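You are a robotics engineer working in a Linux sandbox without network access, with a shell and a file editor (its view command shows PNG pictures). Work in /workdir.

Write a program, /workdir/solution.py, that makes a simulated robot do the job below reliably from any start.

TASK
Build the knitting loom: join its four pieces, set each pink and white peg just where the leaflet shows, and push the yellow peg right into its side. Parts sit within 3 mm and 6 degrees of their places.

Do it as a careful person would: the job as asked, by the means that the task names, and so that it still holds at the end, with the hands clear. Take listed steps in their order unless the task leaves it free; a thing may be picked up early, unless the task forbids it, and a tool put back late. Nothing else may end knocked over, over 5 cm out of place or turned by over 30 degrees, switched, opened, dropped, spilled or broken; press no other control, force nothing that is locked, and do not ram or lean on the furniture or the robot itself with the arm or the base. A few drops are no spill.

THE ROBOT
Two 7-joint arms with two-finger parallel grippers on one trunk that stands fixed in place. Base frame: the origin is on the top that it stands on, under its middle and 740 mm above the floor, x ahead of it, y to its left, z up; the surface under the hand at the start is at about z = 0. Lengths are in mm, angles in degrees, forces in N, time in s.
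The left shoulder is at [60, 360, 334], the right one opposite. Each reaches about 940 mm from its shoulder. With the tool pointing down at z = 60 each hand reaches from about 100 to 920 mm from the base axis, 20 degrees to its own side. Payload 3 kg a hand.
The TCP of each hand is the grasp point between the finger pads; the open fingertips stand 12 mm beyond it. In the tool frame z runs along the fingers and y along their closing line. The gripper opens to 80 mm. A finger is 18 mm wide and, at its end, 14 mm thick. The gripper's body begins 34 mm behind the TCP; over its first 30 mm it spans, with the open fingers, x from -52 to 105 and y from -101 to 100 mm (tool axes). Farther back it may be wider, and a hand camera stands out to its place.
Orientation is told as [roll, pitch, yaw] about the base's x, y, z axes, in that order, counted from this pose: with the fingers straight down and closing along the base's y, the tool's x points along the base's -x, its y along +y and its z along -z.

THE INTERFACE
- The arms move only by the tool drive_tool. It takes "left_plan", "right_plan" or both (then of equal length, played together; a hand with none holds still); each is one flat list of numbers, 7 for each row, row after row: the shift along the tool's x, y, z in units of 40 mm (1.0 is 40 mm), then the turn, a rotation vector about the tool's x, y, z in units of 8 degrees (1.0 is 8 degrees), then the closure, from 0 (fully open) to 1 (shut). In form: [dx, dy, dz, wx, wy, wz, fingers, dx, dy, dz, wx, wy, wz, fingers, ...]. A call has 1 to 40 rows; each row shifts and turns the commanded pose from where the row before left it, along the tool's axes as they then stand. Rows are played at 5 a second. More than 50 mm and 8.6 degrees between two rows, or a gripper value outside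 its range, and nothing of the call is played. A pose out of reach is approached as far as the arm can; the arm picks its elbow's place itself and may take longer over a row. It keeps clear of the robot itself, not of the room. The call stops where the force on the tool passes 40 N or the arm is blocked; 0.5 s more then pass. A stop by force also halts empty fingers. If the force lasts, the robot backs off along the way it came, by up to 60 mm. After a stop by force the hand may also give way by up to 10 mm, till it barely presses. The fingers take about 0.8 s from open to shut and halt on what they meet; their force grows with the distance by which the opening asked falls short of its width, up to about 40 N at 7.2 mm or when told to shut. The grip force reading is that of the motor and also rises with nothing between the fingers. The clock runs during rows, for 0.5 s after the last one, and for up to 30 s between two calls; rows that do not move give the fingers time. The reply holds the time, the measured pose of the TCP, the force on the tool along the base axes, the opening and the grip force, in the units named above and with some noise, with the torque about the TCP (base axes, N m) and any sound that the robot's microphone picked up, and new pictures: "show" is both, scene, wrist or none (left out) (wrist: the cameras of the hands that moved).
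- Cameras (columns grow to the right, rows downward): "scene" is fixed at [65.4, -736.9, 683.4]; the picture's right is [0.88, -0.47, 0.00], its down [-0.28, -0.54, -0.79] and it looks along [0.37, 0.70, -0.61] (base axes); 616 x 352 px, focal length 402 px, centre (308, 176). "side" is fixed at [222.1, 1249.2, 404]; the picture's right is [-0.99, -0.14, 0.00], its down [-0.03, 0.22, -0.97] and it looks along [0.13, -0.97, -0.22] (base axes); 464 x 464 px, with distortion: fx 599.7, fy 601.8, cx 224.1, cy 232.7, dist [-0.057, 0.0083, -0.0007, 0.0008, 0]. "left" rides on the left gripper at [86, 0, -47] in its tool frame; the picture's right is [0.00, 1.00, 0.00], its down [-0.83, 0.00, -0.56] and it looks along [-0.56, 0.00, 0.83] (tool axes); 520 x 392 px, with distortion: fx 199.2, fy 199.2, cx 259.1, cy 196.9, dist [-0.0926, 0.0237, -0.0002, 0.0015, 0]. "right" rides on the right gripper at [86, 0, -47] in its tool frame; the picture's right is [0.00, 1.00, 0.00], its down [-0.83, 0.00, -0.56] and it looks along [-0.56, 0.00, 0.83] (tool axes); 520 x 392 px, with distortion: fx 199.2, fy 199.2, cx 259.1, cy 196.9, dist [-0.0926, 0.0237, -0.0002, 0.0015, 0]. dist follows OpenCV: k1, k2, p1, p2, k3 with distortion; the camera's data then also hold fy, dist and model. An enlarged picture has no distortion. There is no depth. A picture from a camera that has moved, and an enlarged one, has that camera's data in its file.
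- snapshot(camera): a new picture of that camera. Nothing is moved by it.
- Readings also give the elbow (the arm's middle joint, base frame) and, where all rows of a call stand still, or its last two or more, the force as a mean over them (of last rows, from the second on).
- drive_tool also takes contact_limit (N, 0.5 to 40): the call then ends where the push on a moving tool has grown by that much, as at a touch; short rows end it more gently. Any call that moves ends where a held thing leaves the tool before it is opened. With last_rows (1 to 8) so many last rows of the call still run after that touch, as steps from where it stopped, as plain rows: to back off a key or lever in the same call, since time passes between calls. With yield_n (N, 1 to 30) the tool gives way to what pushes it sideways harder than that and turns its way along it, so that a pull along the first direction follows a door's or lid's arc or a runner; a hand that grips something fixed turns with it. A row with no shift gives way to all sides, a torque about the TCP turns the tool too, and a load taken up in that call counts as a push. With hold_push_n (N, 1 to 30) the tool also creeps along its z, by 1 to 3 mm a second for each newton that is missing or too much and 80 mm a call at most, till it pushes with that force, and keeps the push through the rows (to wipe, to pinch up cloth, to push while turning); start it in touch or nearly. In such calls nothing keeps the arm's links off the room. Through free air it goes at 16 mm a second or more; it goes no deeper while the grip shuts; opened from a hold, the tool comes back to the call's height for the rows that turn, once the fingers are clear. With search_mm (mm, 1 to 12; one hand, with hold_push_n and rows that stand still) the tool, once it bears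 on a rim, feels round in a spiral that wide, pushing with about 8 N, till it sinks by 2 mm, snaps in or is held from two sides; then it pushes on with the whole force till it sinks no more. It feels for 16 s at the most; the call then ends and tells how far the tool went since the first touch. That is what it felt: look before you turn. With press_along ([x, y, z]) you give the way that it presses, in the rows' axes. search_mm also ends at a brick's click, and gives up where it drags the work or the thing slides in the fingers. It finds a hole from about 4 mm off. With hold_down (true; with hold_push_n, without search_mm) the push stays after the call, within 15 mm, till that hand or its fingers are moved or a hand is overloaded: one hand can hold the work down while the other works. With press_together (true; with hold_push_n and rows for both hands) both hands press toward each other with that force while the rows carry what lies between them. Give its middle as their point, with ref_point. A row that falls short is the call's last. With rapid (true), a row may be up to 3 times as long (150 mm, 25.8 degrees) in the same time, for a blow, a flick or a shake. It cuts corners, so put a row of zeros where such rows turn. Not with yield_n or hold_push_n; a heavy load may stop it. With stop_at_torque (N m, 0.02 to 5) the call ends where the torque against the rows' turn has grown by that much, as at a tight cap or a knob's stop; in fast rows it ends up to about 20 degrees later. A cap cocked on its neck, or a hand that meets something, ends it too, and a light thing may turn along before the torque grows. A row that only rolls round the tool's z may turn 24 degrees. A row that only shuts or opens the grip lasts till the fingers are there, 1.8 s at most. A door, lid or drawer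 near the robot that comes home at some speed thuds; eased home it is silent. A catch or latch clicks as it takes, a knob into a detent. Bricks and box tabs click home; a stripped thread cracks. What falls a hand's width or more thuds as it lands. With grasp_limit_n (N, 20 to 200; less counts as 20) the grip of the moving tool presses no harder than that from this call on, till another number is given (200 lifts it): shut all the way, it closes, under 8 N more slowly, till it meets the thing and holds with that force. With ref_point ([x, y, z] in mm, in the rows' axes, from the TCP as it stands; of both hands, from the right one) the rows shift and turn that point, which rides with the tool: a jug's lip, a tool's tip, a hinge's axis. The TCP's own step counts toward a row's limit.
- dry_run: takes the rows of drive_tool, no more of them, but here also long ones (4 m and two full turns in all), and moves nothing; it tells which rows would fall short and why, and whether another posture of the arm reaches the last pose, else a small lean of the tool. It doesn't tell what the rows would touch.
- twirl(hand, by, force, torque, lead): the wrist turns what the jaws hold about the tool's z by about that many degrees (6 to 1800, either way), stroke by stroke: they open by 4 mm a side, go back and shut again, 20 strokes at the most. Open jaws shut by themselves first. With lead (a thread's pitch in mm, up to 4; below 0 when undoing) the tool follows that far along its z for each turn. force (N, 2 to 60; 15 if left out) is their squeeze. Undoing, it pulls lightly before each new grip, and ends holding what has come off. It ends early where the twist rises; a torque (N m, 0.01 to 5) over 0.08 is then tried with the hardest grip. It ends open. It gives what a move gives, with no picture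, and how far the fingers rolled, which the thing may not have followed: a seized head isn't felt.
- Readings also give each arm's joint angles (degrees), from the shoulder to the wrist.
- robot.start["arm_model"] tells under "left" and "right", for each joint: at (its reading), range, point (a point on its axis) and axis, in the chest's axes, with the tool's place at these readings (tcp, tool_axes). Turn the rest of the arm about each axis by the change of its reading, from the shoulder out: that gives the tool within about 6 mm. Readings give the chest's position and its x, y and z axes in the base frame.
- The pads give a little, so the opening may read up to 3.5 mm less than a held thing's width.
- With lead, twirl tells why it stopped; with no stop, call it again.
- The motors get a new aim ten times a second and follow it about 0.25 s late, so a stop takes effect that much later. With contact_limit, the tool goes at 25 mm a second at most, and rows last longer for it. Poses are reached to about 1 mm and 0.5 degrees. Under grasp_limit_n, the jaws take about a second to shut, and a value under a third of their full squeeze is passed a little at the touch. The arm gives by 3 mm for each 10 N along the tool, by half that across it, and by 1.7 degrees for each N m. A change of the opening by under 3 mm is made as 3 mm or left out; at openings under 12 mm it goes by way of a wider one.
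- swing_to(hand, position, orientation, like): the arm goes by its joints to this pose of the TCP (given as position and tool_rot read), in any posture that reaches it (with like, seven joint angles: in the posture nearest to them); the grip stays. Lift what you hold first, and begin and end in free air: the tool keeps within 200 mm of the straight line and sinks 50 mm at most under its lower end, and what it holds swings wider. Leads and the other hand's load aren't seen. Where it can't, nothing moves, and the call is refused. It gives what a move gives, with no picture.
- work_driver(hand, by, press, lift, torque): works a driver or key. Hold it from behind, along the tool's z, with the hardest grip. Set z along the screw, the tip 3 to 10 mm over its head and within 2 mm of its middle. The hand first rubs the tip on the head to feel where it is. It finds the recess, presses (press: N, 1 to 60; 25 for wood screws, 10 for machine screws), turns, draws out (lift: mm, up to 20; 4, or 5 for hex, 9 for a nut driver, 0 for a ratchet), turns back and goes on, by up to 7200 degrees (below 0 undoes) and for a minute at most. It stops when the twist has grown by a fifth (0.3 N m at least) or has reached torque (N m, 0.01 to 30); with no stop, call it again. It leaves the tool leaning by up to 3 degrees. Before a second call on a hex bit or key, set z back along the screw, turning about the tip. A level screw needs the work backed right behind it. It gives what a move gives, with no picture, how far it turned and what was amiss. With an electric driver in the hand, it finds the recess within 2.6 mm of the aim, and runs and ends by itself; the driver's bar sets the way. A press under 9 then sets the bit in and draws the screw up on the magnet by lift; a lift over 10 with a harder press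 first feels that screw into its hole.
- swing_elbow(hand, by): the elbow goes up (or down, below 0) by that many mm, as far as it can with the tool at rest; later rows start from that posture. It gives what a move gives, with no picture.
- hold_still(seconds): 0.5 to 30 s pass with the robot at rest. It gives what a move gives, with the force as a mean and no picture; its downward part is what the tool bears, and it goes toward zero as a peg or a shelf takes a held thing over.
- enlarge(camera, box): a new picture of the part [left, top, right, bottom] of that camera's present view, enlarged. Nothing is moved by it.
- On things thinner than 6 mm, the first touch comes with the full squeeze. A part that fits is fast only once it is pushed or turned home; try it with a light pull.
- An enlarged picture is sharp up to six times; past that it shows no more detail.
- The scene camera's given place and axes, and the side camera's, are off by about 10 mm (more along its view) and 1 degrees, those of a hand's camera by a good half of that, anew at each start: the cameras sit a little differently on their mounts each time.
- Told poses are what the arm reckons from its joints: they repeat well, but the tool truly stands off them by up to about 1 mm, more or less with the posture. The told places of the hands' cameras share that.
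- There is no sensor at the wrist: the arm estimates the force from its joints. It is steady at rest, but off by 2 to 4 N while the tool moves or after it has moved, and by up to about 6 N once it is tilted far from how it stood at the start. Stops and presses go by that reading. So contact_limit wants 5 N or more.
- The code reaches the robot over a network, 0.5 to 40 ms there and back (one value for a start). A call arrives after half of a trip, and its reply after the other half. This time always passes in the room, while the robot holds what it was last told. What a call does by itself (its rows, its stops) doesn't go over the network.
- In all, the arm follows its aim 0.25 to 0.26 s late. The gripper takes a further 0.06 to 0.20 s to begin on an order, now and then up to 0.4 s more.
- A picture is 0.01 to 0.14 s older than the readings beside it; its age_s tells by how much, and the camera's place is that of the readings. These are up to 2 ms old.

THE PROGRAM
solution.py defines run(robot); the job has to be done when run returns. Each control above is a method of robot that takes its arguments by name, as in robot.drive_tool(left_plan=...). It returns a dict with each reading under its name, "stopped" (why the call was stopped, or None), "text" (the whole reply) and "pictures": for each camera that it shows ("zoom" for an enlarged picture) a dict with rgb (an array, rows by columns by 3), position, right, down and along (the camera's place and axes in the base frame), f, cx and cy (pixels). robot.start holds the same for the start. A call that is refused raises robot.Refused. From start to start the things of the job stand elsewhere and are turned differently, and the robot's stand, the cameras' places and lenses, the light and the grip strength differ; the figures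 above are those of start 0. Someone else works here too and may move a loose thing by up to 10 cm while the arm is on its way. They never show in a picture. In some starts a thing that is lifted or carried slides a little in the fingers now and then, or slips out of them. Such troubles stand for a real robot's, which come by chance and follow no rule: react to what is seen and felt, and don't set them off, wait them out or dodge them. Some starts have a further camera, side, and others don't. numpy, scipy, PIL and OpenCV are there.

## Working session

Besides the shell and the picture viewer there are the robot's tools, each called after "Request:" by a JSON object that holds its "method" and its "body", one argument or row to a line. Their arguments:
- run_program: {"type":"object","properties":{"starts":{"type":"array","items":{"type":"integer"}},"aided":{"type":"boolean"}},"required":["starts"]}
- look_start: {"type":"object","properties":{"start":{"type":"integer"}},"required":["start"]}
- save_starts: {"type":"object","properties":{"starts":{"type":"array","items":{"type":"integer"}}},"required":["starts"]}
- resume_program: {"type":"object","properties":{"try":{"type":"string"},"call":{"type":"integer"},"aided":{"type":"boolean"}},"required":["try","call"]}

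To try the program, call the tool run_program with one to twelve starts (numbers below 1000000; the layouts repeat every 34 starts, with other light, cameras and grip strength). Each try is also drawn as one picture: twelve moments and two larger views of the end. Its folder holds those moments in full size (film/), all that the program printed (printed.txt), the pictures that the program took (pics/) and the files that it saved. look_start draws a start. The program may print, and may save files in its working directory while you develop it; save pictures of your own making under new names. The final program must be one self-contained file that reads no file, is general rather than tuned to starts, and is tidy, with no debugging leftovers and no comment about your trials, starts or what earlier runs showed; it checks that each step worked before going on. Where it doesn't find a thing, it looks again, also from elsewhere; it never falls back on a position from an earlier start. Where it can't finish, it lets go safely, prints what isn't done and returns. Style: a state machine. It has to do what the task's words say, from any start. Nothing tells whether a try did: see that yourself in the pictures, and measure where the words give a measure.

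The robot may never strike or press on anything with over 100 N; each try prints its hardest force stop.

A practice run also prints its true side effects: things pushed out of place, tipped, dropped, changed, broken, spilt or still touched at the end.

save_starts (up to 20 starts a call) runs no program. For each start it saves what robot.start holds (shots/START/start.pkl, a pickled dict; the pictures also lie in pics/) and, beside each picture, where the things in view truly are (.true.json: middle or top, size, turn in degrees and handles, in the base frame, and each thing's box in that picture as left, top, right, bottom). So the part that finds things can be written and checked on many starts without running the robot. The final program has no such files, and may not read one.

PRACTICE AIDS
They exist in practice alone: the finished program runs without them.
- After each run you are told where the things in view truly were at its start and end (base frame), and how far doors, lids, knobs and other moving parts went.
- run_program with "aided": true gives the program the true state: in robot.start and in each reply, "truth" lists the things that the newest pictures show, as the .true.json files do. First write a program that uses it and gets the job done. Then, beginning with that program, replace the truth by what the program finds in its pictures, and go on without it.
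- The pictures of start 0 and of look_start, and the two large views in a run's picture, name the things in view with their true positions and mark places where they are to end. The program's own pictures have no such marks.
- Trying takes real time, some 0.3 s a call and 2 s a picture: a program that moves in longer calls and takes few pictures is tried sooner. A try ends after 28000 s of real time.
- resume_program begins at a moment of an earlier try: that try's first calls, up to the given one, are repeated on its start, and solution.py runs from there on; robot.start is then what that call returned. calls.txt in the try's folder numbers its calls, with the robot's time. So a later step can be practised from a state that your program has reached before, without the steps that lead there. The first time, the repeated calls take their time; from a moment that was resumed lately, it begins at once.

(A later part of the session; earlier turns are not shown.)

View /tmp/a.png

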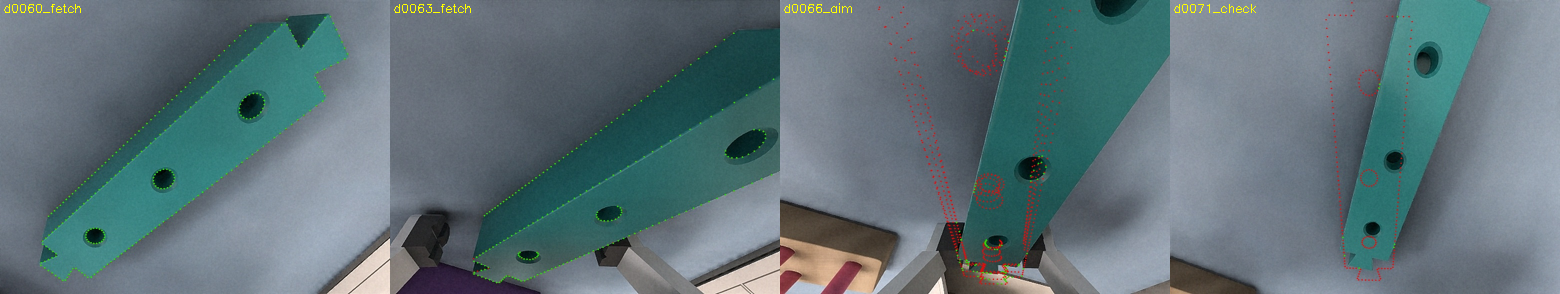

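```bash
cd /workdir && wc -l src/*.py && cat dev/build.sh && cat dev/tail.py
```

```text
   111 src/00_head.py
   242 src/10_shapes.py
   286 src/20_vision.py
   366 src/30_finding.py
   181 src/40_arms.py
    95 src/50_world.py
   143 src/55_loom.py
   343 src/60_planning.py
   605 src/70_job.py
  2372 total
#!/bin/bash
cd /workdir; python3 - "$@" <<'P'
import glob,sys
parts=[open(f).read().strip('\n') for f in sorted(glob.glob('src/*.py'))]
open('dev/sol.py','w').write('\n\n\n'.join(parts)+'\n')
open('solution.py','w').write('\n\n\n'.join(parts+[open(f).read().strip('\n') for f in sys.argv[1:]])+'\n')
P
import pickle, os, time, io, traceback
np.set_printoptions(precision=2, suppress=True, linewidth=200)
class DEV: calls = 0; state = ''; log = None; job = None; n = 0; t0 = time.time()
def say(*a):
    DEV.log.write(' '.join(str(round(float(x), 2)) if isinstance(x, float) else str(x) for x in a) + '\n'); DEV.log.flush()
_G = {k: v for k, v in globals().items() if isinstance(v, (type, Prism, Turned))}
for _n in ('BAR_GRASPS', 'BEND_GRASPS', 'UPRIGHT_GRASPS', 'LYING_GRASPS', 'CRADLE_GRASPS', 'ENDWAYS_GRASPS'):
    for _k, _g in enumerate(globals()[_n]): _G[f'{_n}{_k}'] = _g
_ID = {id(v): k for k, v in _G.items()}
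def dev_dump(job, name):
    class P(pickle.Pickler):
        def persistent_id(s, o): return 'robot' if o is job.rig.robot else _ID.get(id(o))
    keep = job.rig.readings; job.rig.readings = {k: v for k, v in keep.items() if k != 'pictures'}
    P(open(name, 'wb')).dump((job, DEV.calls, DEV.state)); job.rig.readings = keep
def dev_load(name, robot):
    class U(pickle.Unpickler):
        def persistent_load(s, k): return robot if k == 'robot' else _G[k]
    return U(open(name, 'rb')).load()
_call = Rig.call
def call(self, control, **a):
    DEV.calls += 1
    r = _call(self, control, **a)
    if r.get('stopped') or r.get('sound'): say('    !', DEV.calls, control, r.get('stopped'), r.get('sound') or '', [r.get(h + '_wrist_force') for h in ('right', 'left')])
    if control == 'dry_run' and 'every' not in r['text']: say('    dry', r['text'][:200])
    return r
Rig.call = call
_fit = fit_shape
def fit_shape(shape, colours, guess, views, slack, reach, others=(), axes=np.eye(4)):
    f = _fit(shape, colours, guess, views, slack, reach, others, axes)
    if len(views) == 1 and DEV.state != 'survey':
        v = views[0]; sc = 1.5
        if not hasattr(v, 'im'): v.im = cv2.resize(v.rgb[..., ::-1], None, fx=sc, fy=sc, interpolation=cv2.INTER_CUBIC); v.nm = f'd{DEV.calls:04d}_{DEV.state}.jpg'
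        c = visible_contour(v, shape, f.pose, others)
        for u in v.project(carry(f.pose, c.points)): cv2.circle(v.im, tuple(int(x) for x in np.clip(((u+.5)*sc-.5)*16, -1e6, 1e6)), 14, (0, 0, 255), -1, cv2.LINE_AA, 4)
        for m in f.matches:
            for u, e in zip(m.pixels, m.misses(f.pose)):
                if abs(e) < .9: cv2.circle(v.im, tuple(int(x) for x in ((u+.5)*sc-.5)*16), 16, (0, 255, 0), -1, cv2.LINE_AA, 4)
        cv2.imwrite(v.nm, v.im)
        mid = carry(guess, shape.middle); d = axes[:3, :3].T @ (carry(f.pose, shape.middle) - mid)
        say('      fit', DEV.calls, type(shape).__name__[0], '+'.join(sorted(colours)), 'r', reach, 'q', f.quality, 'n', sum(m.sought for m in f.matches), d, axes[:3, :3].T @ untwist(f.pose @ inv(guess))[3:])
    return f
_measure = Job.measure
def measure(self):
    p = _measure(self); say('    meas', untwist(p), 'F', self.task.arm.force, 'w', self.task.arm.width); return p
Job.measure = measure
def _wrap(name):
    f = getattr(Job, name)
    def g(self):
        DEV.state = name
        if name in ('choose', 'fetch', 'recover', 'inspect', 'carry'): dev_dump(self, f'st{DEV.calls:04d}_{name}.pkl')
        say(name.upper(), 'call', DEV.calls, 'clock', self.rig.readings['clock'], 'real', round(time.time() - DEV.t0))
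        try: r = f(self)
        except Trouble as t: say('  TROUBLE', t); print('call', DEV.calls, end=' '); raise
        t = self.task
        if name == 'choose' and t:
            st = t.arm.stance
            say('  task', t.thing.name, t.origin[:3, 3].round(), '->', t.berth.seat or 'spot', t.berth.pose[:3, 3].round(), t.arm.name, 'cost', t.cost, 'pick', st(t.pick).round(), 'put', st(t.berth.pose @ t.grasp.pose).round())
        if name == 'plan_site': say('  site', self.loom.site[:2, 3], yaw_of(self.loom.site))
        if name == 'survey':
            say('  found', dict(Counter(x.colour + ('' if x.shape is PEG else '_f') for x in self.things)), 'lying', sum(x.shape is PEG and not x.upright for x in self.things) - 1, 'seated', len(self.loom.parts))
        if name == 'aim' and t.berth.seat == 'teal bar':
            a, b = map(open_socket, t.berth.hosts, BENDS); say('  gap error', norm(a - b) - 125.0, [wrap(yaw_of(h.pose) - yaw_of(t.berth.pose) - k) for h, k in zip(t.berth.hosts, (0, 180))])
        return r
    setattr(Job, name, g)
for _s in State:
    if _s is not State.END: _wrap(_s.name.lower())
_take = Loom.take
def take(self, seat, thing):
    if DEV.state == 'check' and seat != 'purple bar': say('  seated', seat, 'misfit', self.misfit(seat, thing), carry(inv(self.berth(seat).pose), thing.pose[:3, 3]))
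    _take(self, seat, thing)
Loom.take = take
_try = Arm.try_move
def try_move(self, *p, **k):
    if DEV.state == 'release' and k.get('contact_limit'): say('  rock')
    return _try(self, *p, **k)
Arm.try_move = try_move
_shc = side_hole_contrast
def side_hole_contrast(v, p):
    c = _shc(v, p); say('  side hole contrast', c); return c
MOST_SETBACKS = 3
def run(robot):
    DEV.log = open('log.txt', 'w')
    if 'arm_model' in robot.start and robot.start['clock'] == 0: job = Job(robot)
    else:
        words = open('/workdir/dev/resume.txt').read().split()
        job, DEV.calls, state = dev_load(words[0], robot); job.__dict__.setdefault('history', [])
        if len(words) > 1: globals()['MOST_TASKS'] = len(job.history) + int(words[1])
        if len(words) > 2: exec(open(words[2]).read(), globals())
        job.rig.readings.update(robot.start)
        first = getattr(Job, state); sv = Job.survey
        def once(self): Job.survey = sv; return first(self)
        Job.survey = once
    try: job.run()
    except Exception: say(traceback.format_exc()); raise
    print('tasks', len(job.history), 'setbacks', sum(1 for l in open('log.txt') if 'TROUBLE' in l), 'calls', DEV.calls, 'clock', job.rig.readings['clock'], 'real', round(time.time() - DEV.t0))
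Camera.mount = MOUNT
```

```bash
cd /workdir && cat src/60_planning.py
```

```text
# ---------------------------------------------------------------- planning

@dataclass(eq=False)
class Grasp:
    """The tool's pose in a thing's frame; `joints` are the dovetail seats that its camera sees well.

    With a skew the fingers come down turned about the vertical, and swing the thing square as they shut.
    With a roll they come down turned about a peg's axis.  With no opening they come down beside the thing, to shove it.
    """
    pose: np.ndarray
    opening: float
    cost: float
    joints: tuple = ()
    skew: float = 0.0
    roll: float = 0.0

    def on(self, pose):
        """The tool's pose for taking a thing that has this pose."""
        tool = pose @ frame(yaw=self.roll) @ self.pose
        return shifted(frame(yaw=self.skew) @ shifted(tool, -tool[:3, 3]), tool[:3, 3])


def tip_depth(lean):
    """How far the lowest edge of a leaning fingertip is below the TCP."""
    return 12 * math.cos(math.radians(lean)) + 9 * abs(math.sin(math.radians(lean)))


def roomy(shape, grasps):
    """Those grasps with which the hand's body stays clear of the thing that it holds."""
    return [grasp for grasp in grasps
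            if box_distance(carry(inv(grasp.pose), shape.balls[:, :3]), BODY_BOXES).min() > 3]


def with_skews(shape, grasps):
    """The grasps, followed by their skewed forms, which square a thing up less well far from its middle."""
    return grasps + [Grasp(grasp.pose, grasp.opening + 0.65 * abs(skew),
                           grasp.cost + 2 + abs(skew) / 15 + 3 * (norm(grasp.pose[:3, 3] - shape.middle) > 25), (), skew)
                     for grasp in grasps for skew in (-45, -28, -14, 14, 28, 45)]


LEANS = {0: 0.0, 15: 1.2, -15: 2.0, 30: 2.5, -28: 4.0, 40: 4.0, 47: 5.0}
BAR_GRASPS = with_skews(BAR, roomy(BAR, [
    Grasp(tool_frame(x, 0, 2.5 + tip_depth(lean), yaw, lean), 46, cost + abs(x) / 25,
          ("teal bar",) * (lean in (0, 15) and -20 < x * math.cos(math.radians(yaw)) <= 0))
    for lean, cost in LEANS.items() for x in (0, -19, 19, -45, 45) for yaw in (0, 180)]))
BEND_GRASPS = roomy(BEND, [
    Grasp(frame(yaw=side * along) @ tool_frame(49.5, 0, 2.5 + tip_depth(lean), -side * 90, lean), 46,
          cost + abs(along - 30) / 60, (seat,) * (lean in (0, 15) and 15 <= along <= 60))
    for lean, cost in LEANS.items() for seat, side in BENDS.items() for along in range(-75, 76, 15)])
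UPRIGHT_GRASPS = [Grasp(tool_frame(0, 0, 34, 0, lean), 24, cost) for lean, cost in {**LEANS, 55: 6.0}.items()]
LYING_GRASPS = with_skews(PEG, [
    Grasp(inv(lying_pose(frame())) @ tool_frame(x, 0, 1.5 + tip_depth(lean), yaw, lean), 22, cost + more)
    for lean, cost in {0: 0.0, 15: 0.3, -15: 0.6, 30: 0.6, -28: 2.0, 48: 1.0}.items()
    for x, more in ((-6, 2), (0, 0), (10 if lean == 48 else 5, 0), (13, 3)) for yaw in (0, 180)])
CRADLE_GRASPS = [Grasp(frame(z=28, pitch=-90) @ tool_frame(0, 0, tip_depth(lean) - 5.1, yaw, lean), 26,
                       abs(roll) / 4 + abs(lean) / 12, roll=roll)
                 for lean in (0, 26, -26, 42) for roll in (0, -8, 8) for yaw in (0, 180)]
ENDWAYS_GRASPS = [Grasp(inv(lying_pose(frame())) @ tool_frame(0, 0, 1.2 + tip_depth(0), yaw), 66, 5.0)
                  for yaw in (90, -90)]


def grasps_for(thing):
    if thing.shape is not PEG:
        return BAR_GRASPS if thing.shape is BAR else BEND_GRASPS
    if thing.upright:
        return UPRIGHT_GRASPS
    return CRADLE_GRASPS + ENDWAYS_GRASPS if thing.colour == "yellow" else LYING_GRASPS


def suits(grasp, berth):
    """Whether a thing can be put into a berth with this grasp, the camera being high enough to see a hole."""
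    if berth.depth == HEIGHT:
        return berth.seat in grasp.joints
    tool = berth.pose @ grasp.pose
    steep = tool[2, 2] < (-0.95 if berth.seat == YELLOW else -0.55)
    return steep and not grasp.skew and (not berth.hosts or tool[2, 0] > -0.35)


@dataclass(eq=False)
class Task:
    """A thing goes from its origin, which is its pose turned by one of its symmetries, into a berth."""
    thing: Thing
    origin: np.ndarray
    berth: Berth
    arm: Arm
    grasp: Grasp
    cost: float

    @property
    def pick(self):
        return self.grasp.on(self.origin)

    @property
    def over_pick(self):
        return raised(self.pick, 72)

    def over_berth(self, held):
        """The tool's pose from which the berth is looked at first."""
        tool = self.berth.pose @ frame(z=self.berth.depth + 9) @ inv(held)
        return raised(tool, 40 if self.berth.seat == YELLOW else 0 if self.thing.shape is PEG else 15)


def rate(room, arm, tool, opening, sight):
    """The cost of having the hand at a pose, where it has to see a point; infinite if it can't be there."""
    spare = min(arm.spare_reach(tool), arm.spare_reach(raised(tool, max(0.0, 125 - tool[2, 3]))))
    gap = room.hand_gap(tool, opening, 14) if spare > 0 else 0
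    forearm_gap = room.gap(arm.wrist(tool), [FOREARM_BOX], 40) if gap > 1.2 else -math.inf
    if forearm_gap < -15:
        return math.inf
    return (5 * ramp(gap, 8, 1) ** 2 + 0.5 * ramp(gap, 14, 4) + 6 * ramp(forearm_gap, 40, -15) + 2 * ramp(spare, 25, 0)
            + abs(arm.stance(tool)[3] + 30 * arm.side) / 400
            + ramp(room.sight_gap(sight, carry(raised(tool, 25), MOUNT[:3, 3])), 8, 1))


def cheapest(costs, room, pose):
    """Of some arms and grasps, each with a cost, the best for a thing at this pose: the whole cost and the pair."""
    best = math.inf, None
    for (arm, grasp), own in sorted(costs.items(), key=lambda item: item[1]):
        if own < best[0] - 0.7:
            total = own + rate(room, arm, pose @ grasp.pose, grasp.opening, raised(pose, 22)[:3, 3])
            best = (total, (arm, grasp)) if total < best[0] else best
    return best


def racked(thing):
    return thing.shape is PEG and thing.upright and thing.pose[2, 3] > 5


def postures(thing):
    """The poses in which a thing may be put down on the table, with its middle over the origin."""
    if thing.shape is not PEG:
        return [frame(*-thing.shape.middle[:2])]
    return [frame()] * (thing.colour != "yellow") + [lying_pose(frame())] * (not thing.upright)


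class Planner:
    """Chooses arms, grasps and places for the things as they stand now."""

    def __init__(self, arms, clutter, things):
        self.arms = arms
        self.clutter = clutter
        self.things = things

    def room(self, without=(), extra=()):
        """The room without some things; the yellow peg's cradle leaves space for the fingers."""
        cradled = any(thing.colour == "yellow" for thing in without)
        things = [thing for thing in self.things if thing not in without and not (cradled and thing.shape is CRADLE)]
        return Room(self.clutter, things + list(extra), self.arms)

    def holds(self, thing, room=None):
        """For each arm and grasp that can take the thing: the cost, and the thing's pose turned to suit it."""
        room = room or self.room([thing])
        poses = [thing.pose @ turn for turn in symmetries(thing)] if thing.shape is PEG else [thing.pose]
        holds = {}
        for grasp, arm in itertools.product(grasps_for(thing), self.arms):
            if grasp.skew and any(cost < 5 and not other.skew for (_, other), (cost, _) in holds.items()):
                break
            costs = [rate(room, arm, grasp.on(pose), grasp.opening, raised(pose, 22)[:3, 3]) for pose in poses]
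            swung = grasp.on(thing.pose) @ inv(grasp.pose)
            if min(costs) < math.inf and not (grasp.skew and room.gap(swung, [thing.shape.box], 5) < 5):
                holds[arm, grasp] = grasp.cost + min(costs), poses[np.argmin(costs)]
        return holds

    def late_holds(self, peg, model):
        """The holds on a loose peg that will be left when the racks are empty and a finished loom stands."""
        movable = [thing for thing in self.things if thing.shape not in (RACK, CRADLE)]
        return self.holds(peg, self.room(movable, model.pieces + model.pegs))

    def hemmed_in(self, thing, model):
        """Whether a lying peg has to be moved before the loom's pegs keep the hands from it."""
        near = thing.shape is PEG and not thing.upright and apart(thing.pose, model.site) < 260
        return near and not self.late_holds(thing, model)

    @staticmethod
    def settings(room, arm, grasp, berth):
        """The ways to put a thing into a berth with an arm and a grasp, as (cost, turned berth), the best first."""
        if not suits(grasp, berth):
            return []
        model = Thing(*KINDS.get(berth.seat, (PEG if berth.depth else BEND, "")), berth.pose)
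        mouth = raised(berth.pose, 16)[:3, 3]
        ways = [(rate(room, arm, way.pose @ grasp.pose, grasp.opening, mouth), way)
                for way in map(berth.turned, symmetries(model))]
        return sorted((way for way in ways if way[0] < math.inf), key=lambda way: way[0])

    def tasks(self, things, berths):
        """Ways to bring one of the things straight into one of the berths: two for each arm and grasp."""
        room, ways = self.room(things if len(things) == 1 else ()), {}
        for thing in things:
            for hold, (cost, origin) in self.holds(thing).items():
                if hold not in ways:
                    ways[hold] = sorted((way for berth in berths for way in self.settings(room, *hold, berth)[:2]),
                                        key=lambda way: way[0])
                yield from (Task(thing, origin, way, *hold, cost + more) for more, way in ways[hold][:2])

    def onward(self, thing, berths):
        """For the arms and grasps that can bring a thing to one of the berths, or stand it up, what that costs."""
        room = self.room([thing] + [other for other in self.things if {thing.shape, other.shape} <= {BAR, BEND}])
        costs = {}
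        for arm, grasp in itertools.product(self.arms, grasps_for(thing)):
            ways = [cost for berth in berths for cost, _ in self.settings(room, arm, grasp, berth)[:1]]
            if len(postures(thing)) > 1 and suits(grasp, Berth("", [], frame())):
                ways.append(4.0)
            if ways:
                costs[arm, grasp] = grasp.cost + min(ways)
        return costs

    def detours(self, thing, berths, model):
        """Ways to put a thing on a free spot, clear of the finished loom, from where it can go on to a berth."""
        room, holds = self.room([thing], model.pieces + model.pegs * (thing.shape is PEG)), self.holds(thing)
        for posture in postures(thing):
            first = {hold: cost for hold, (cost, _) in holds.items() if (posture @ hold[1].pose)[2, 2] < -0.55}
            second = self.onward(replace(thing, pose=posture), berths) if first else {}
            for spot, cost in self.free_spots(room, thing, first, second) if second else []:
                for yaw in range(0, 360, 30):
                    pose = frame(*spot, 0, yaw) @ posture
                    if room.gap(pose, [thing.shape.box], 15) >= 15 and not in_the_way(replace(thing, pose=pose), model):
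                        (there, hold), (further, _) = cheapest(first, room, pose), cheapest(second, room, pose)
                        if there + further < math.inf:
                            yield Task(thing, holds[hold][1], Berth("", [], pose), *hold, cost + there + further)

    def shoves(self, bar):
        """Ways to push a bar, lengthwise or sideways, to where a hand can take it."""
        room, rest = self.room(), self.room([bar])
        for (turn, behind), length in itertools.product(((0, 92), (180, 92), (90, 40), (270, 40)), (50, 90)):
            way = bar.pose[:3, :3] @ frame(yaw=turn)[:3, 0]
            free = all(rest.gap(shifted(bar.pose, run * way), [BAR.box], 8) >= 8 for run in (length / 2, length))
            holds = self.holds(replace(bar, pose=shifted(bar.pose, (length - 15) * way)), rest) if free else {}
            for arm, yaw, lean in itertools.product(self.arms if holds else (), range(0, 360, 30), (0, 15, -15, -28)):
                grasp = Grasp(frame(yaw=turn) @ tool_frame(-behind, 0, 2.5 + tip_depth(lean), yaw, lean), 0, LEANS[lean])
                cost = grasp.cost + bool(yaw % 90) + min(cost for cost, _ in holds.values())
                for run in (0, length / 2, length):
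                    tool, sight = shifted(grasp.on(bar.pose), run * way), raised(bar.pose, 22)[:3, 3]
                    cost += rate(rest if run else room, arm, tool, 0, sight) / 3 if cost < math.inf else 0
                if cost < math.inf:
                    yield Task(bar, bar.pose, Berth("", [], shifted(bar.pose, length * way)), arm, grasp, cost)

    def resting_place(self, task):
        """Where to put down a thing that can't be set: where it came from, but a peg from a rack on the table."""
        room, hold = self.room([task.thing]), {(task.arm, task.grasp): 0.0}
        places = [(0.0 if not racked(replace(task.thing, pose=task.origin)) else 20.0, task.pick @ inv(task.grasp.pose))]
        for spot, cost in self.free_spots(room, task.thing, hold) if places[0][0] else []:
            places += [(cost + cheapest(hold, room, pose)[0], pose)
                       for pose in (frame(*spot, 0, yaw) for yaw in range(0, 360, 30))]
        return min(places, key=lambda place: place[0])[1]

    @staticmethod
    def free_spots(room, thing, *legs):
        """A few roomy spots for a thing, each with a cost, that an arm of each leg of its way reaches with ease."""
        space = np.minimum(room.free_space(FLOOR), room.free_space(FLOOR, 40) - 30)
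        strain = np.max([np.min([np.abs(np.linalg.norm(FLOOR - arm.base[:2], axis=1) - 500)
                                 for arm in {arm for arm, _ in leg}], axis=0) for leg in legs], axis=0)
        needed = 40 if thing.shape is PEG else 55
        costs = (3 * ramp(space, needed + 60, needed) + 3 * ramp(strain, 120, 300)
                 + np.linalg.norm(FLOOR - thing.place[:2], axis=1) / 600)
        costs[(space < needed) | (strain > 290)] = math.inf
        for _ in range(6):
            if costs.min() < math.inf:
                spot = FLOOR[costs.argmin()]
                yield spot, costs.min()
                costs[np.linalg.norm(FLOOR - spot, axis=1) < 80] = math.inf

    def sites(self):
        """Places for the loom that are roomy and in reach, each with a rough cost: the best three for each turn."""
        model = Loom.finished(frame())
        ring = np.vstack([piece.bounds[::3] for piece in model.pieces] + [[(0, 65, 0), (0, -65, 0), (0, 0, 0)]])
        lane = [(x, y, 0) for x in (-5, 43) for y in (-90, -125)]
        holes = [model.parts[seat].pose[:3, 3] for seat in PEG_SEATS]
        spots = FLOOR[(np.abs(FLOOR[:, 1]) < 560) & (FLOOR[:, 0] > 130)]
        pieces = [thing for thing in self.things if thing.shape in (BAR, BEND)]
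        teal = [cKDTree(piece.balls()[:, :2]) for piece in pieces if piece.colour == "teal"]
        fetchers = {frozenset(arm for arm, _ in self.holds(peg, self.room(pieces + [peg])))
                    for peg in self.things if peg.shape is PEG}
        room = self.room(pieces)
        for yaw in range(0, 360, 15):
            rings, rims, seats = (spots[:, None] + carry(frame(yaw=yaw), points)[:, :2]
                                  for points in (ring, [*ring, *lane], holes))
            low, middle, high = (room.free_space(rims, above).min(1) for above in (-1, 40, 75))
            costs = 3 * ramp(low, 70, 20) ** 2 + 2 * ramp(middle, 110, 30) ** 2 + 4 * ramp(high, 140, 50) ** 2
            costs[(low < 20) | (high < 50)] = math.inf
            for piece in teal:
                costs += 1.5 * (piece.query(rings, distance_upper_bound=50)[0].min(1) < SITE_MARGIN + 5)
            radii = {arm: np.linalg.norm(seats - arm.base[:2], axis=2) for arm in self.arms}
            strain = {arm: 8 * ramp(radii[arm].max(1), 745, 785) + 4 * ramp(radii[arm].min(1), 320, 200)
                      for arm in self.arms}
            for arms in filter(None, fetchers):
                costs += np.min([strain[arm] for arm in arms], axis=0)
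            for _ in range(3):
                if costs.min() < math.inf:
                    spot = spots[costs.argmin()]
                    yield costs.min(), frame(*spot, 0, yaw)
                    costs[np.linalg.norm(spots - spot, axis=1) < 45] = math.inf

    def choose_site(self):
        """The site at which all the seats can be served with the least trouble."""
        pieces = [thing for thing in self.things if thing.shape in (BAR, BEND)]
        yellow = of_kind(self.things, PEG, "yellow")
        holds, bare = {piece: self.holds(piece) for piece in pieces}, self.room(pieces)
        best = math.inf, None
        for cost, site in sorted(self.sites(), key=lambda item: item[0]):
            if cost >= best[0] - 2:
                break
            loom = Loom.finished(site)
            full = self.room([thing for thing in self.things if thing.shape not in (RACK, CRADLE)], loom.pegs)
            holds.update({peg: self.late_holds(peg, loom) for peg in yellow})
            costs = {}
            for thing, seat in itertools.product(pieces + yellow, [*PIECES, YELLOW]):
                if (thing.shape, thing.colour) == KINDS[seat]:
                    free = thing.colour == "teal" and in_the_way(thing, loom)
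                    detour = 0 if free else 5 if seat == YELLOW else 1.5
                    costs[thing, seat] = min(
                        [grasp.cost + way[0] + min(detour, holds[thing].get((arm, grasp), [math.inf])[0])
                         for arm in self.arms for grasp in grasps_for(thing)
                         for way in self.settings(full if seat == YELLOW else bare, arm, grasp, loom.berth(seat))[:1]],
                        default=math.inf)
            bends = of_kind(pieces, BEND, "teal")
            cost += 3 * sum(self.hemmed_in(thing, loom) for thing in self.things)
            cost += sum(value for (_, seat), value in costs.items() if seat not in BENDS)
            cost += min(sum(costs[pair] for pair in zip(bends, seats)) for seats in itertools.permutations(BENDS))
            best = (cost, site) if cost < best[0] else best
        return best[1]


SITE_MARGIN = 32.0


def in_the_way(thing, loom):
    """Whether a loose thing lies where the pieces of this finished loom and the fingers that lay them will be."""
    ring = np.vstack([piece.balls()[:, :2] for piece in loom.pieces])
    return cKDTree(ring).query(thing.balls()[:, :2])[0].min() < (SITE_MARGIN / 2 if thing.shape is PEG else SITE_MARGIN)


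def vantages(room, arms, point, bearing):
    """Arms and tool poses, the best first, that show a point slantwise from about this bearing."""
    found = []
    for arm, aside, turn, lean, away in itertools.product(arms, (0, -20, 20, -38, 38), (0, -30, 30, -60, 60),
                                                          (0, 20), (165, 120)):
        eye = point + carry(frame(yaw=bearing + aside), [away, 0, 185])
        tool = tool_frame(*eye, bearing + aside + 180 + turn, lean) @ frame(*-MOUNT[:3, 3])
        x, y, depth = carry(inv(tool @ MOUNT), point)
        if (abs(x) < 0.8 * depth and -0.65 * depth < y < 0.2 * depth and arm.spare_reach(tool) > 10
                and room.hand_gap(tool, OPEN, 25) >= 25 and room.sight_gap(point, eye) > 5):
            found.append((2 * abs(aside) + abs(turn) + lean - away / 2, arm, tool))
    return sorted(found, key=lambda item: item[0])
```

```bash
cd /workdir && cat src/70_job.py | head -330
```

```text
# ---------------------------------------------------------------- the job

class State(Enum):
    SURVEY = auto()
    CHOOSE = auto()
    FIND_SIDE_HOLE = auto()
    PLAN_SITE = auto()
    FETCH = auto()
    SHOVE = auto()
    CARRY = auto()
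    AIM = auto()
    LAY = auto()
    ENTER = auto()
    SEAT = auto()
    RELEASE = auto()
    CHECK = auto()
    INSPECT = auto()
    RECOVER = auto()
    PARK = auto()
    END = auto()


SURVEY_BEARINGS = {"right": (-80, -45, -10, 25, 60), "left": (-45, -10, 25, 60)}
MOST_SETBACKS = 6
MOST_TASKS = 60
EASY = 6.0
TOUCH = 10.0
HOVER = 2.5
BITE = 8.5
SEARCH = ((0, 0), (0, 0), (0.9, 0), (-0.9, 0), (0, 0.9), (0, -0.9), (1.8, 0), (-1.8, 0))
FAIR, POOR = 0.55, 0.3
IN_HAND = (1.5, 0.7, 0.7, 0.7, 1.5, 0.7)
SLIPPED = (5, 1, 5, 1.5, 10, 1.5)
# What may have become of a held thing: how far it has sunk, the slack and the reach of its fit, and how unlikely it is.
SLIPS = ((0, IN_HAND, 2, 0.0), (3, IN_HAND, 2, 0.1), (6, IN_HAND, 2, 0.1), (-3, IN_HAND, 2, 0.1), (0, SLIPPED, 9, 0.15))


class Job:
    """The state machine.  Each state has a method of its name, which returns the next state or raises Trouble."""

    def __init__(self, robot):
        self.rig = Rig(robot)
        self.things = []
        self.clutter = None
        self.loom = Loom()
        self.side_hole_sought = False
        self.task = None
        self.gripped = None
        self.held = None
        self.misses = 0
        self.surveys = 0
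        self.history = []
        self.most_seated = 0
        self.setbacks = 0
        self.failures = Counter()

    def run(self):
        state = State.SURVEY
        while state is not State.END:
            try:
                state = getattr(self, state.name.lower())()
            except Trouble as trouble:
                print(f"{state.name}: {trouble}")
                self.setbacks += 1
                state = State.RECOVER if self.setbacks < MOST_SETBACKS + 3 else State.END
        missing = [seat for seat in KINDS if seat not in self.loom.parts]
        print("Not done: " + ", ".join(missing) if missing else "The loom is built.")

    # -------- finding out

    def survey(self):
        """Maps the table with both cameras and works out how far the loom has got."""
        views = self.sweep((0, 12, -12)[self.surveys % 3])
        plan = Plan(views, WHOLE_TABLE if self.surveys else WORK_AREA)
        if self.clutter is None:
            calibrate_on_fingers(views)
            calibrate_on_things(views, find_flats(plan, 14))
        if len(self.loom.pieces) > 1:
            follow_loom(plan, list(self.loom.parts.values()))
        things = find_flats(plan, 5, self.things)
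        for colour in ("pink", "white", "yellow"):
            things += find_pegs(plan, colour, things, self.things)
        things += ([cradle_under(peg) for peg in of_kind(things, PEG, "yellow") if on_cradle(peg)]
                   or of_kind(self.things, CRADLE, "wood"))
        self.recognise(things)
        self.things, self.clutter = things, Clutter(views, things)
        self.surveys += 1
        unseen = [kind for kind, count in STOCK.items() if len(of_kind(things, *kind)) < count]
        return State.SURVEY if unseen and self.surveys % 3 else State.CHOOSE

    def sweep(self, shift):
        """Pictures of the whole table, taken at bearings that are shifted by so much."""
        self.clear_away(*self.rig.arms)
        views = []
        for arm in self.rig.arms:
            arm.grip(OPEN)
            for bearing in SURVEY_BEARINGS[arm.name]:
                arm.perch(bearing + shift)
                views += arm.tiles()
            arm.perch(arm.PARKING)
        return views

    def recognise(self, things):
        """Carries what is known over to newly found things: the purple bar's front, and seated pegs now hidden."""
        before, now = (of_kind(found, BAR, "purple") for found in (self.things, things))
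        if before and now and before[0].pose[:3, 0] @ now[0].pose[:3, 0] < 0:
            now[0].pose = now[0].pose @ frame(yaw=180)
        stayed = before and now and np.abs(before[0].bounds - now[0].bounds).max() < 20
        loom = Loom.recognised(things, now[0]) if now else Loom()
        for seat in set(self.loom.parts) - set(loom.parts) - set(PIECES):
            if loom.berth(seat) and len(of_kind(things, *KINDS[seat])) < STOCK[KINDS[seat]]:
                things.append(Thing(*KINDS[seat], loom.berth(seat).pose))
                loom.take(seat, things[-1])
        self.loom = loom if len(loom.parts) > 1 or (stayed and self.loom.parts) else Loom()
        self.side_hole_sought &= bool(stayed or self.loom.parts)

    def find_side_hole(self):
        """Looks at a long side of the purple bar, and turns the bar's frame if the hole is on the other."""
        bar = self.some(self.things, BAR, "purple")[0]
        room = self.planner.room()
        choices = []
        for turn in (frame(), frame(yaw=180)):
            hole = bar.pose @ turn @ SIDE_HOLE
            choices += [(cost + 60 * bool(arm.parked), arm, tool, turn)
                        for cost, arm, tool in vantages(room, self.rig.arms, hole[:3, 3], heading(hole[:3, 2]))[:4]]
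        for _, arm, tool, turn in sorted(choices, key=lambda choice: choice[0]):
            if self.can_travel(arm, tool):
                self.travel(arm, tool)
                view = arm.look(bar.bounds)
                self.refit(bar, view, 6)
                if side_hole_contrast(view, bar.pose @ turn) < 0.08:
                    turn = turn @ frame(yaw=180)
                bar.pose = bar.pose @ turn
                if turn[0, 0] < 0:
                    self.loom = Loom()
                break
        self.side_hole_sought = True
        return State.CHOOSE

    # -------- deciding

    @property
    def planner(self):
        return Planner(self.rig.arms, self.clutter, self.things)

    @staticmethod
    def some(things, shape, colour):
        found = of_kind(things, shape, colour)
        if not found:
            raise Trouble(f"no {Thing(shape, colour, frame()).name} is to be seen")
        return found

    def plan_site(self):
        self.loom.site = self.planner.choose_site()
        if self.loom.site is None:
            raise Trouble("there is no room for the loom")
        return State.CHOOSE

    def choose(self):
        """Picks the next task in the leaflet's order."""
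        self.task = None
        open_seats = [[seat for seat in step if seat not in self.loom.parts] for step in STEPS]
        seats = next((seats for seats in open_seats if seats), None)
        if seats is None:
            return State.INSPECT
        if len(self.history) >= MOST_TASKS:
            return State.PARK
        if not self.side_hole_sought:
            return State.FIND_SIDE_HOLE
        if self.loom.site is None:
            return State.PLAN_SITE
        self.task = next(filter(self.can_do, self.options(seats)), None)
        if self.task is None:
            raise Trouble(f"found no way to set the {seats[0]}")
        self.history.append(self.task)
        return State.FETCH

    def options(self, seats):
        """Tasks, the best first, that clear the site, or else bring a thing to one of these seats or nearer to it."""
        planner, model = self.planner, Loom.finished(self.loom.site)
        loose = [thing for thing in self.things
                 if thing.shape in (BAR, BEND, PEG) and thing not in self.loom.parts.values()]
        due = self.some(loose, *KINDS[seats[0]])
        berths = [self.loom.berth(seat) for seat in seats]
        for thing, berth in itertools.product(due, berths):
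            if self.loom.engaged(berth, thing):
                yield from self.best(planner.tasks([thing], [berth]))
        for thing in loose:
            if due != [thing] and (seats[0] in PIECES and in_the_way(thing, model) or planner.hemmed_in(thing, model)):
                own = [model.berth(seat) for seat in self.loom.open_seats(thing)]
                yield from self.best(planner.detours(thing, own, model))
        direct = self.best(planner.tasks(due, berths))
        easy = [task for task in direct if self.reluctance(task) < EASY]
        yield from easy
        yield from self.best(direct[len(easy):] + [task for thing in due for task in planner.detours(thing, berths, model)])
        if due[0].shape is BAR:
            yield from self.best(planner.shoves(due[0]))

    def best(self, tasks):
        """The most promising tasks; few of them take a thing with the same arm and grasp."""
        kept, alike = [], Counter()
        for task in sorted(tasks, key=self.reluctance):
            alike[task.thing, task.arm, task.grasp] += 1
            kept += [task] * (alike[task.thing, task.arm, task.grasp] <= 3)
        return kept[:36]

    def reluctance(self, task):
        """A task's cost, with what speaks against it now: pegs in a rack can wait, and detours shouldn't repeat."""
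        repeats = sum(old.thing is task.thing and abs(old.berth.pose[2, 2] - task.berth.pose[2, 2]) < 0.5
                      for old in self.history)
        return (task.cost + racked(task.thing) + (3 + 4 * repeats) * (not task.berth.seat) + 0.5 * bool(task.arm.parked)
                + 2.5 * self.failures[task.arm, task.grasp, task.berth.seat])

    def can_do(self, task):
        """Whether there is a clear way to the thing and on to its berth, and the arm can follow it."""
        arm, held = task.arm, inv(task.grasp.pose)
        there = self.planner.room().route(arm, arm.pose, task.over_pick, task.grasp.opening)
        onward = there and self.planner.room([task.thing]).route(arm, task.pick, task.over_berth(held),
                                                                 task.grasp.opening, (task.thing.shape, held))
        if not onward:
            return False
        self.make_room(arm, task.pick, task.berth.pose)
        if arm.can_follow([*there, task.pick, *onward, task.berth.pose @ task.grasp.pose]):
            return True
        if arm.parked:
            return False
        self.clear_away(arm)
        return self.can_do(task)

    # -------- moving a thing

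    def fetch(self):
        """Goes to the thing, finds it anew from above and from close by, and grips it."""
        task, arm = self.task, self.task.arm
        arm.grip(task.grasp.opening)
        self.travel(arm, task.over_pick)
        task.thing.pose = task.origin
        view = arm.look(task.thing.bounds)
        if self.lies_reversed(task.thing, view):
            return State.CHOOSE
        task.origin = self.refit(task.thing, view, 6)
        arm.move(arm.drift @ raised(task.pick, 45))
        arm.move(arm.drift @ task.pick, step=10, contact_limit=TOUCH)
        task.origin = self.refit(task.thing, arm.look(task.thing.bounds), 3, least=POOR)
        if apart(arm.pose, arm.drift @ task.pick) > 0.7:
            arm.move(arm.drift @ task.pick, step=3)
        if not task.grasp.opening:
            return State.SHOVE
        arm.grip(0)
        self.held = inv(arm.pose) @ arm.drift @ task.pick @ inv(task.grasp.pose)
        self.held = self.gripped = shifted(self.held, [0, -(self.held @ task.grasp.pose)[1, 3], 0])
        self.check_grip()
        return State.SEAT if self.loom.engaged(task.berth, task.thing) else State.CARRY

    def shove(self):
        task, arm = self.task, self.task.arm
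        arm.try_move(arm.drift @ task.berth.pose @ task.grasp.pose, step=4, contact_limit=TOUCH)
        arm.try_move(raised(arm.pose, 72), step=20)
        return State.SURVEY

    def carry(self):
        task = self.task
        self.travel(task.arm, task.over_berth(self.held), task.thing)
        self.misses = 0
        return State.AIM

    def aim(self):
        """Finds the thing in the hand and its berth in one wide picture."""
        task = self.task
        self.check_grip()
        view = self.wide_look()
        seen = self.locate_load(view)
        if not task.berth.hosts:
            return State.LAY
        if not seen:
            raise Trouble(f"the {task.thing.name} is not seen in the hand")
        self.locate_loom(view, task.berth.hosts)
        return State.ENTER

    def lay(self):
        """Lowers the thing onto the table until it is there or is felt to touch."""
        task, arm = self.task, self.task.arm
        arm.move(self.tool_for(raised(task.berth.pose, 6)), step=10, contact_limit=TOUCH)
        arm.try_move(self.tool_for(raised(task.berth.pose, -0.3)), step=1.5, contact_limit=TOUCH)
        return State.RELEASE

    def enter(self):
        """Lines the thing up with its berth and feels it in; after a miss it aims a little beside the place."""
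        task, arm, berth = self.task, self.task.arm, self.task.berth
        over = task.over_berth(self.held)
        arm.move(self.tool_for(berth.pose @ frame(z=berth.depth + 9)),
                 self.tool_for(berth.pose @ frame(z=berth.depth + HOVER + 1)), step=10, contact_limit=TOUCH)
        self.push(self.line_up(frame(*SEARCH[self.misses], berth.depth + HOVER)) - berth.depth + BITE)
        height = self.measure()[2, 3]
        if height > berth.depth - BITE / 2 and berth.seat in PEG_SEATS:
            arm.feel_round(-berth.pose[:3, 2])
            height = self.measure()[2, 3]
        if height < berth.depth - BITE / 2:
            return State.SEAT
        arm.move(shifted(arm.pose, (berth.depth + 9 - height) * berth.pose[:3, 2]), arm.drift @ over, step=5)
        self.misses += 1
        if self.misses == len(SEARCH):
            raise Trouble(f"the {task.thing.name} did not go in")
        return State.AIM

    def seat(self):
        """Pushes the thing home; a bend is first turned about its joint, so that its open end will take the bar."""
        task = self.task
        for _ in range(4):
            error = self.measure()
            if task.berth.seat not in BENDS or abs(yaw_of(error)) < 0.2:
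                break
            joint = task.thing.pose @ frame(*task.berth.mouths[0])
            self.nudge(joint @ frame(yaw=-yaw_of(error)) @ inv(joint) @ task.thing.pose)
        for _ in range(3):
            self.push(error[2, 3] + (2.5 if task.berth.seat == YELLOW else 1.2))
            error = self.measure()
            if error[2, 3] < 1.5:
                return State.RELEASE
        raise Trouble(f"the {task.thing.name} did not go home")

    def release(self):
        self.let_go()
        return State.CHECK

    def check(self):
        """Looks whether the thing is where it should be; one that is only nearly seated will be gripped again."""
        task, berth = self.task, self.task.berth
        view = task.arm.look(np.vstack([task.thing.bounds] + [host.bounds for host in berth.hosts]))
        if berth.hosts:
```

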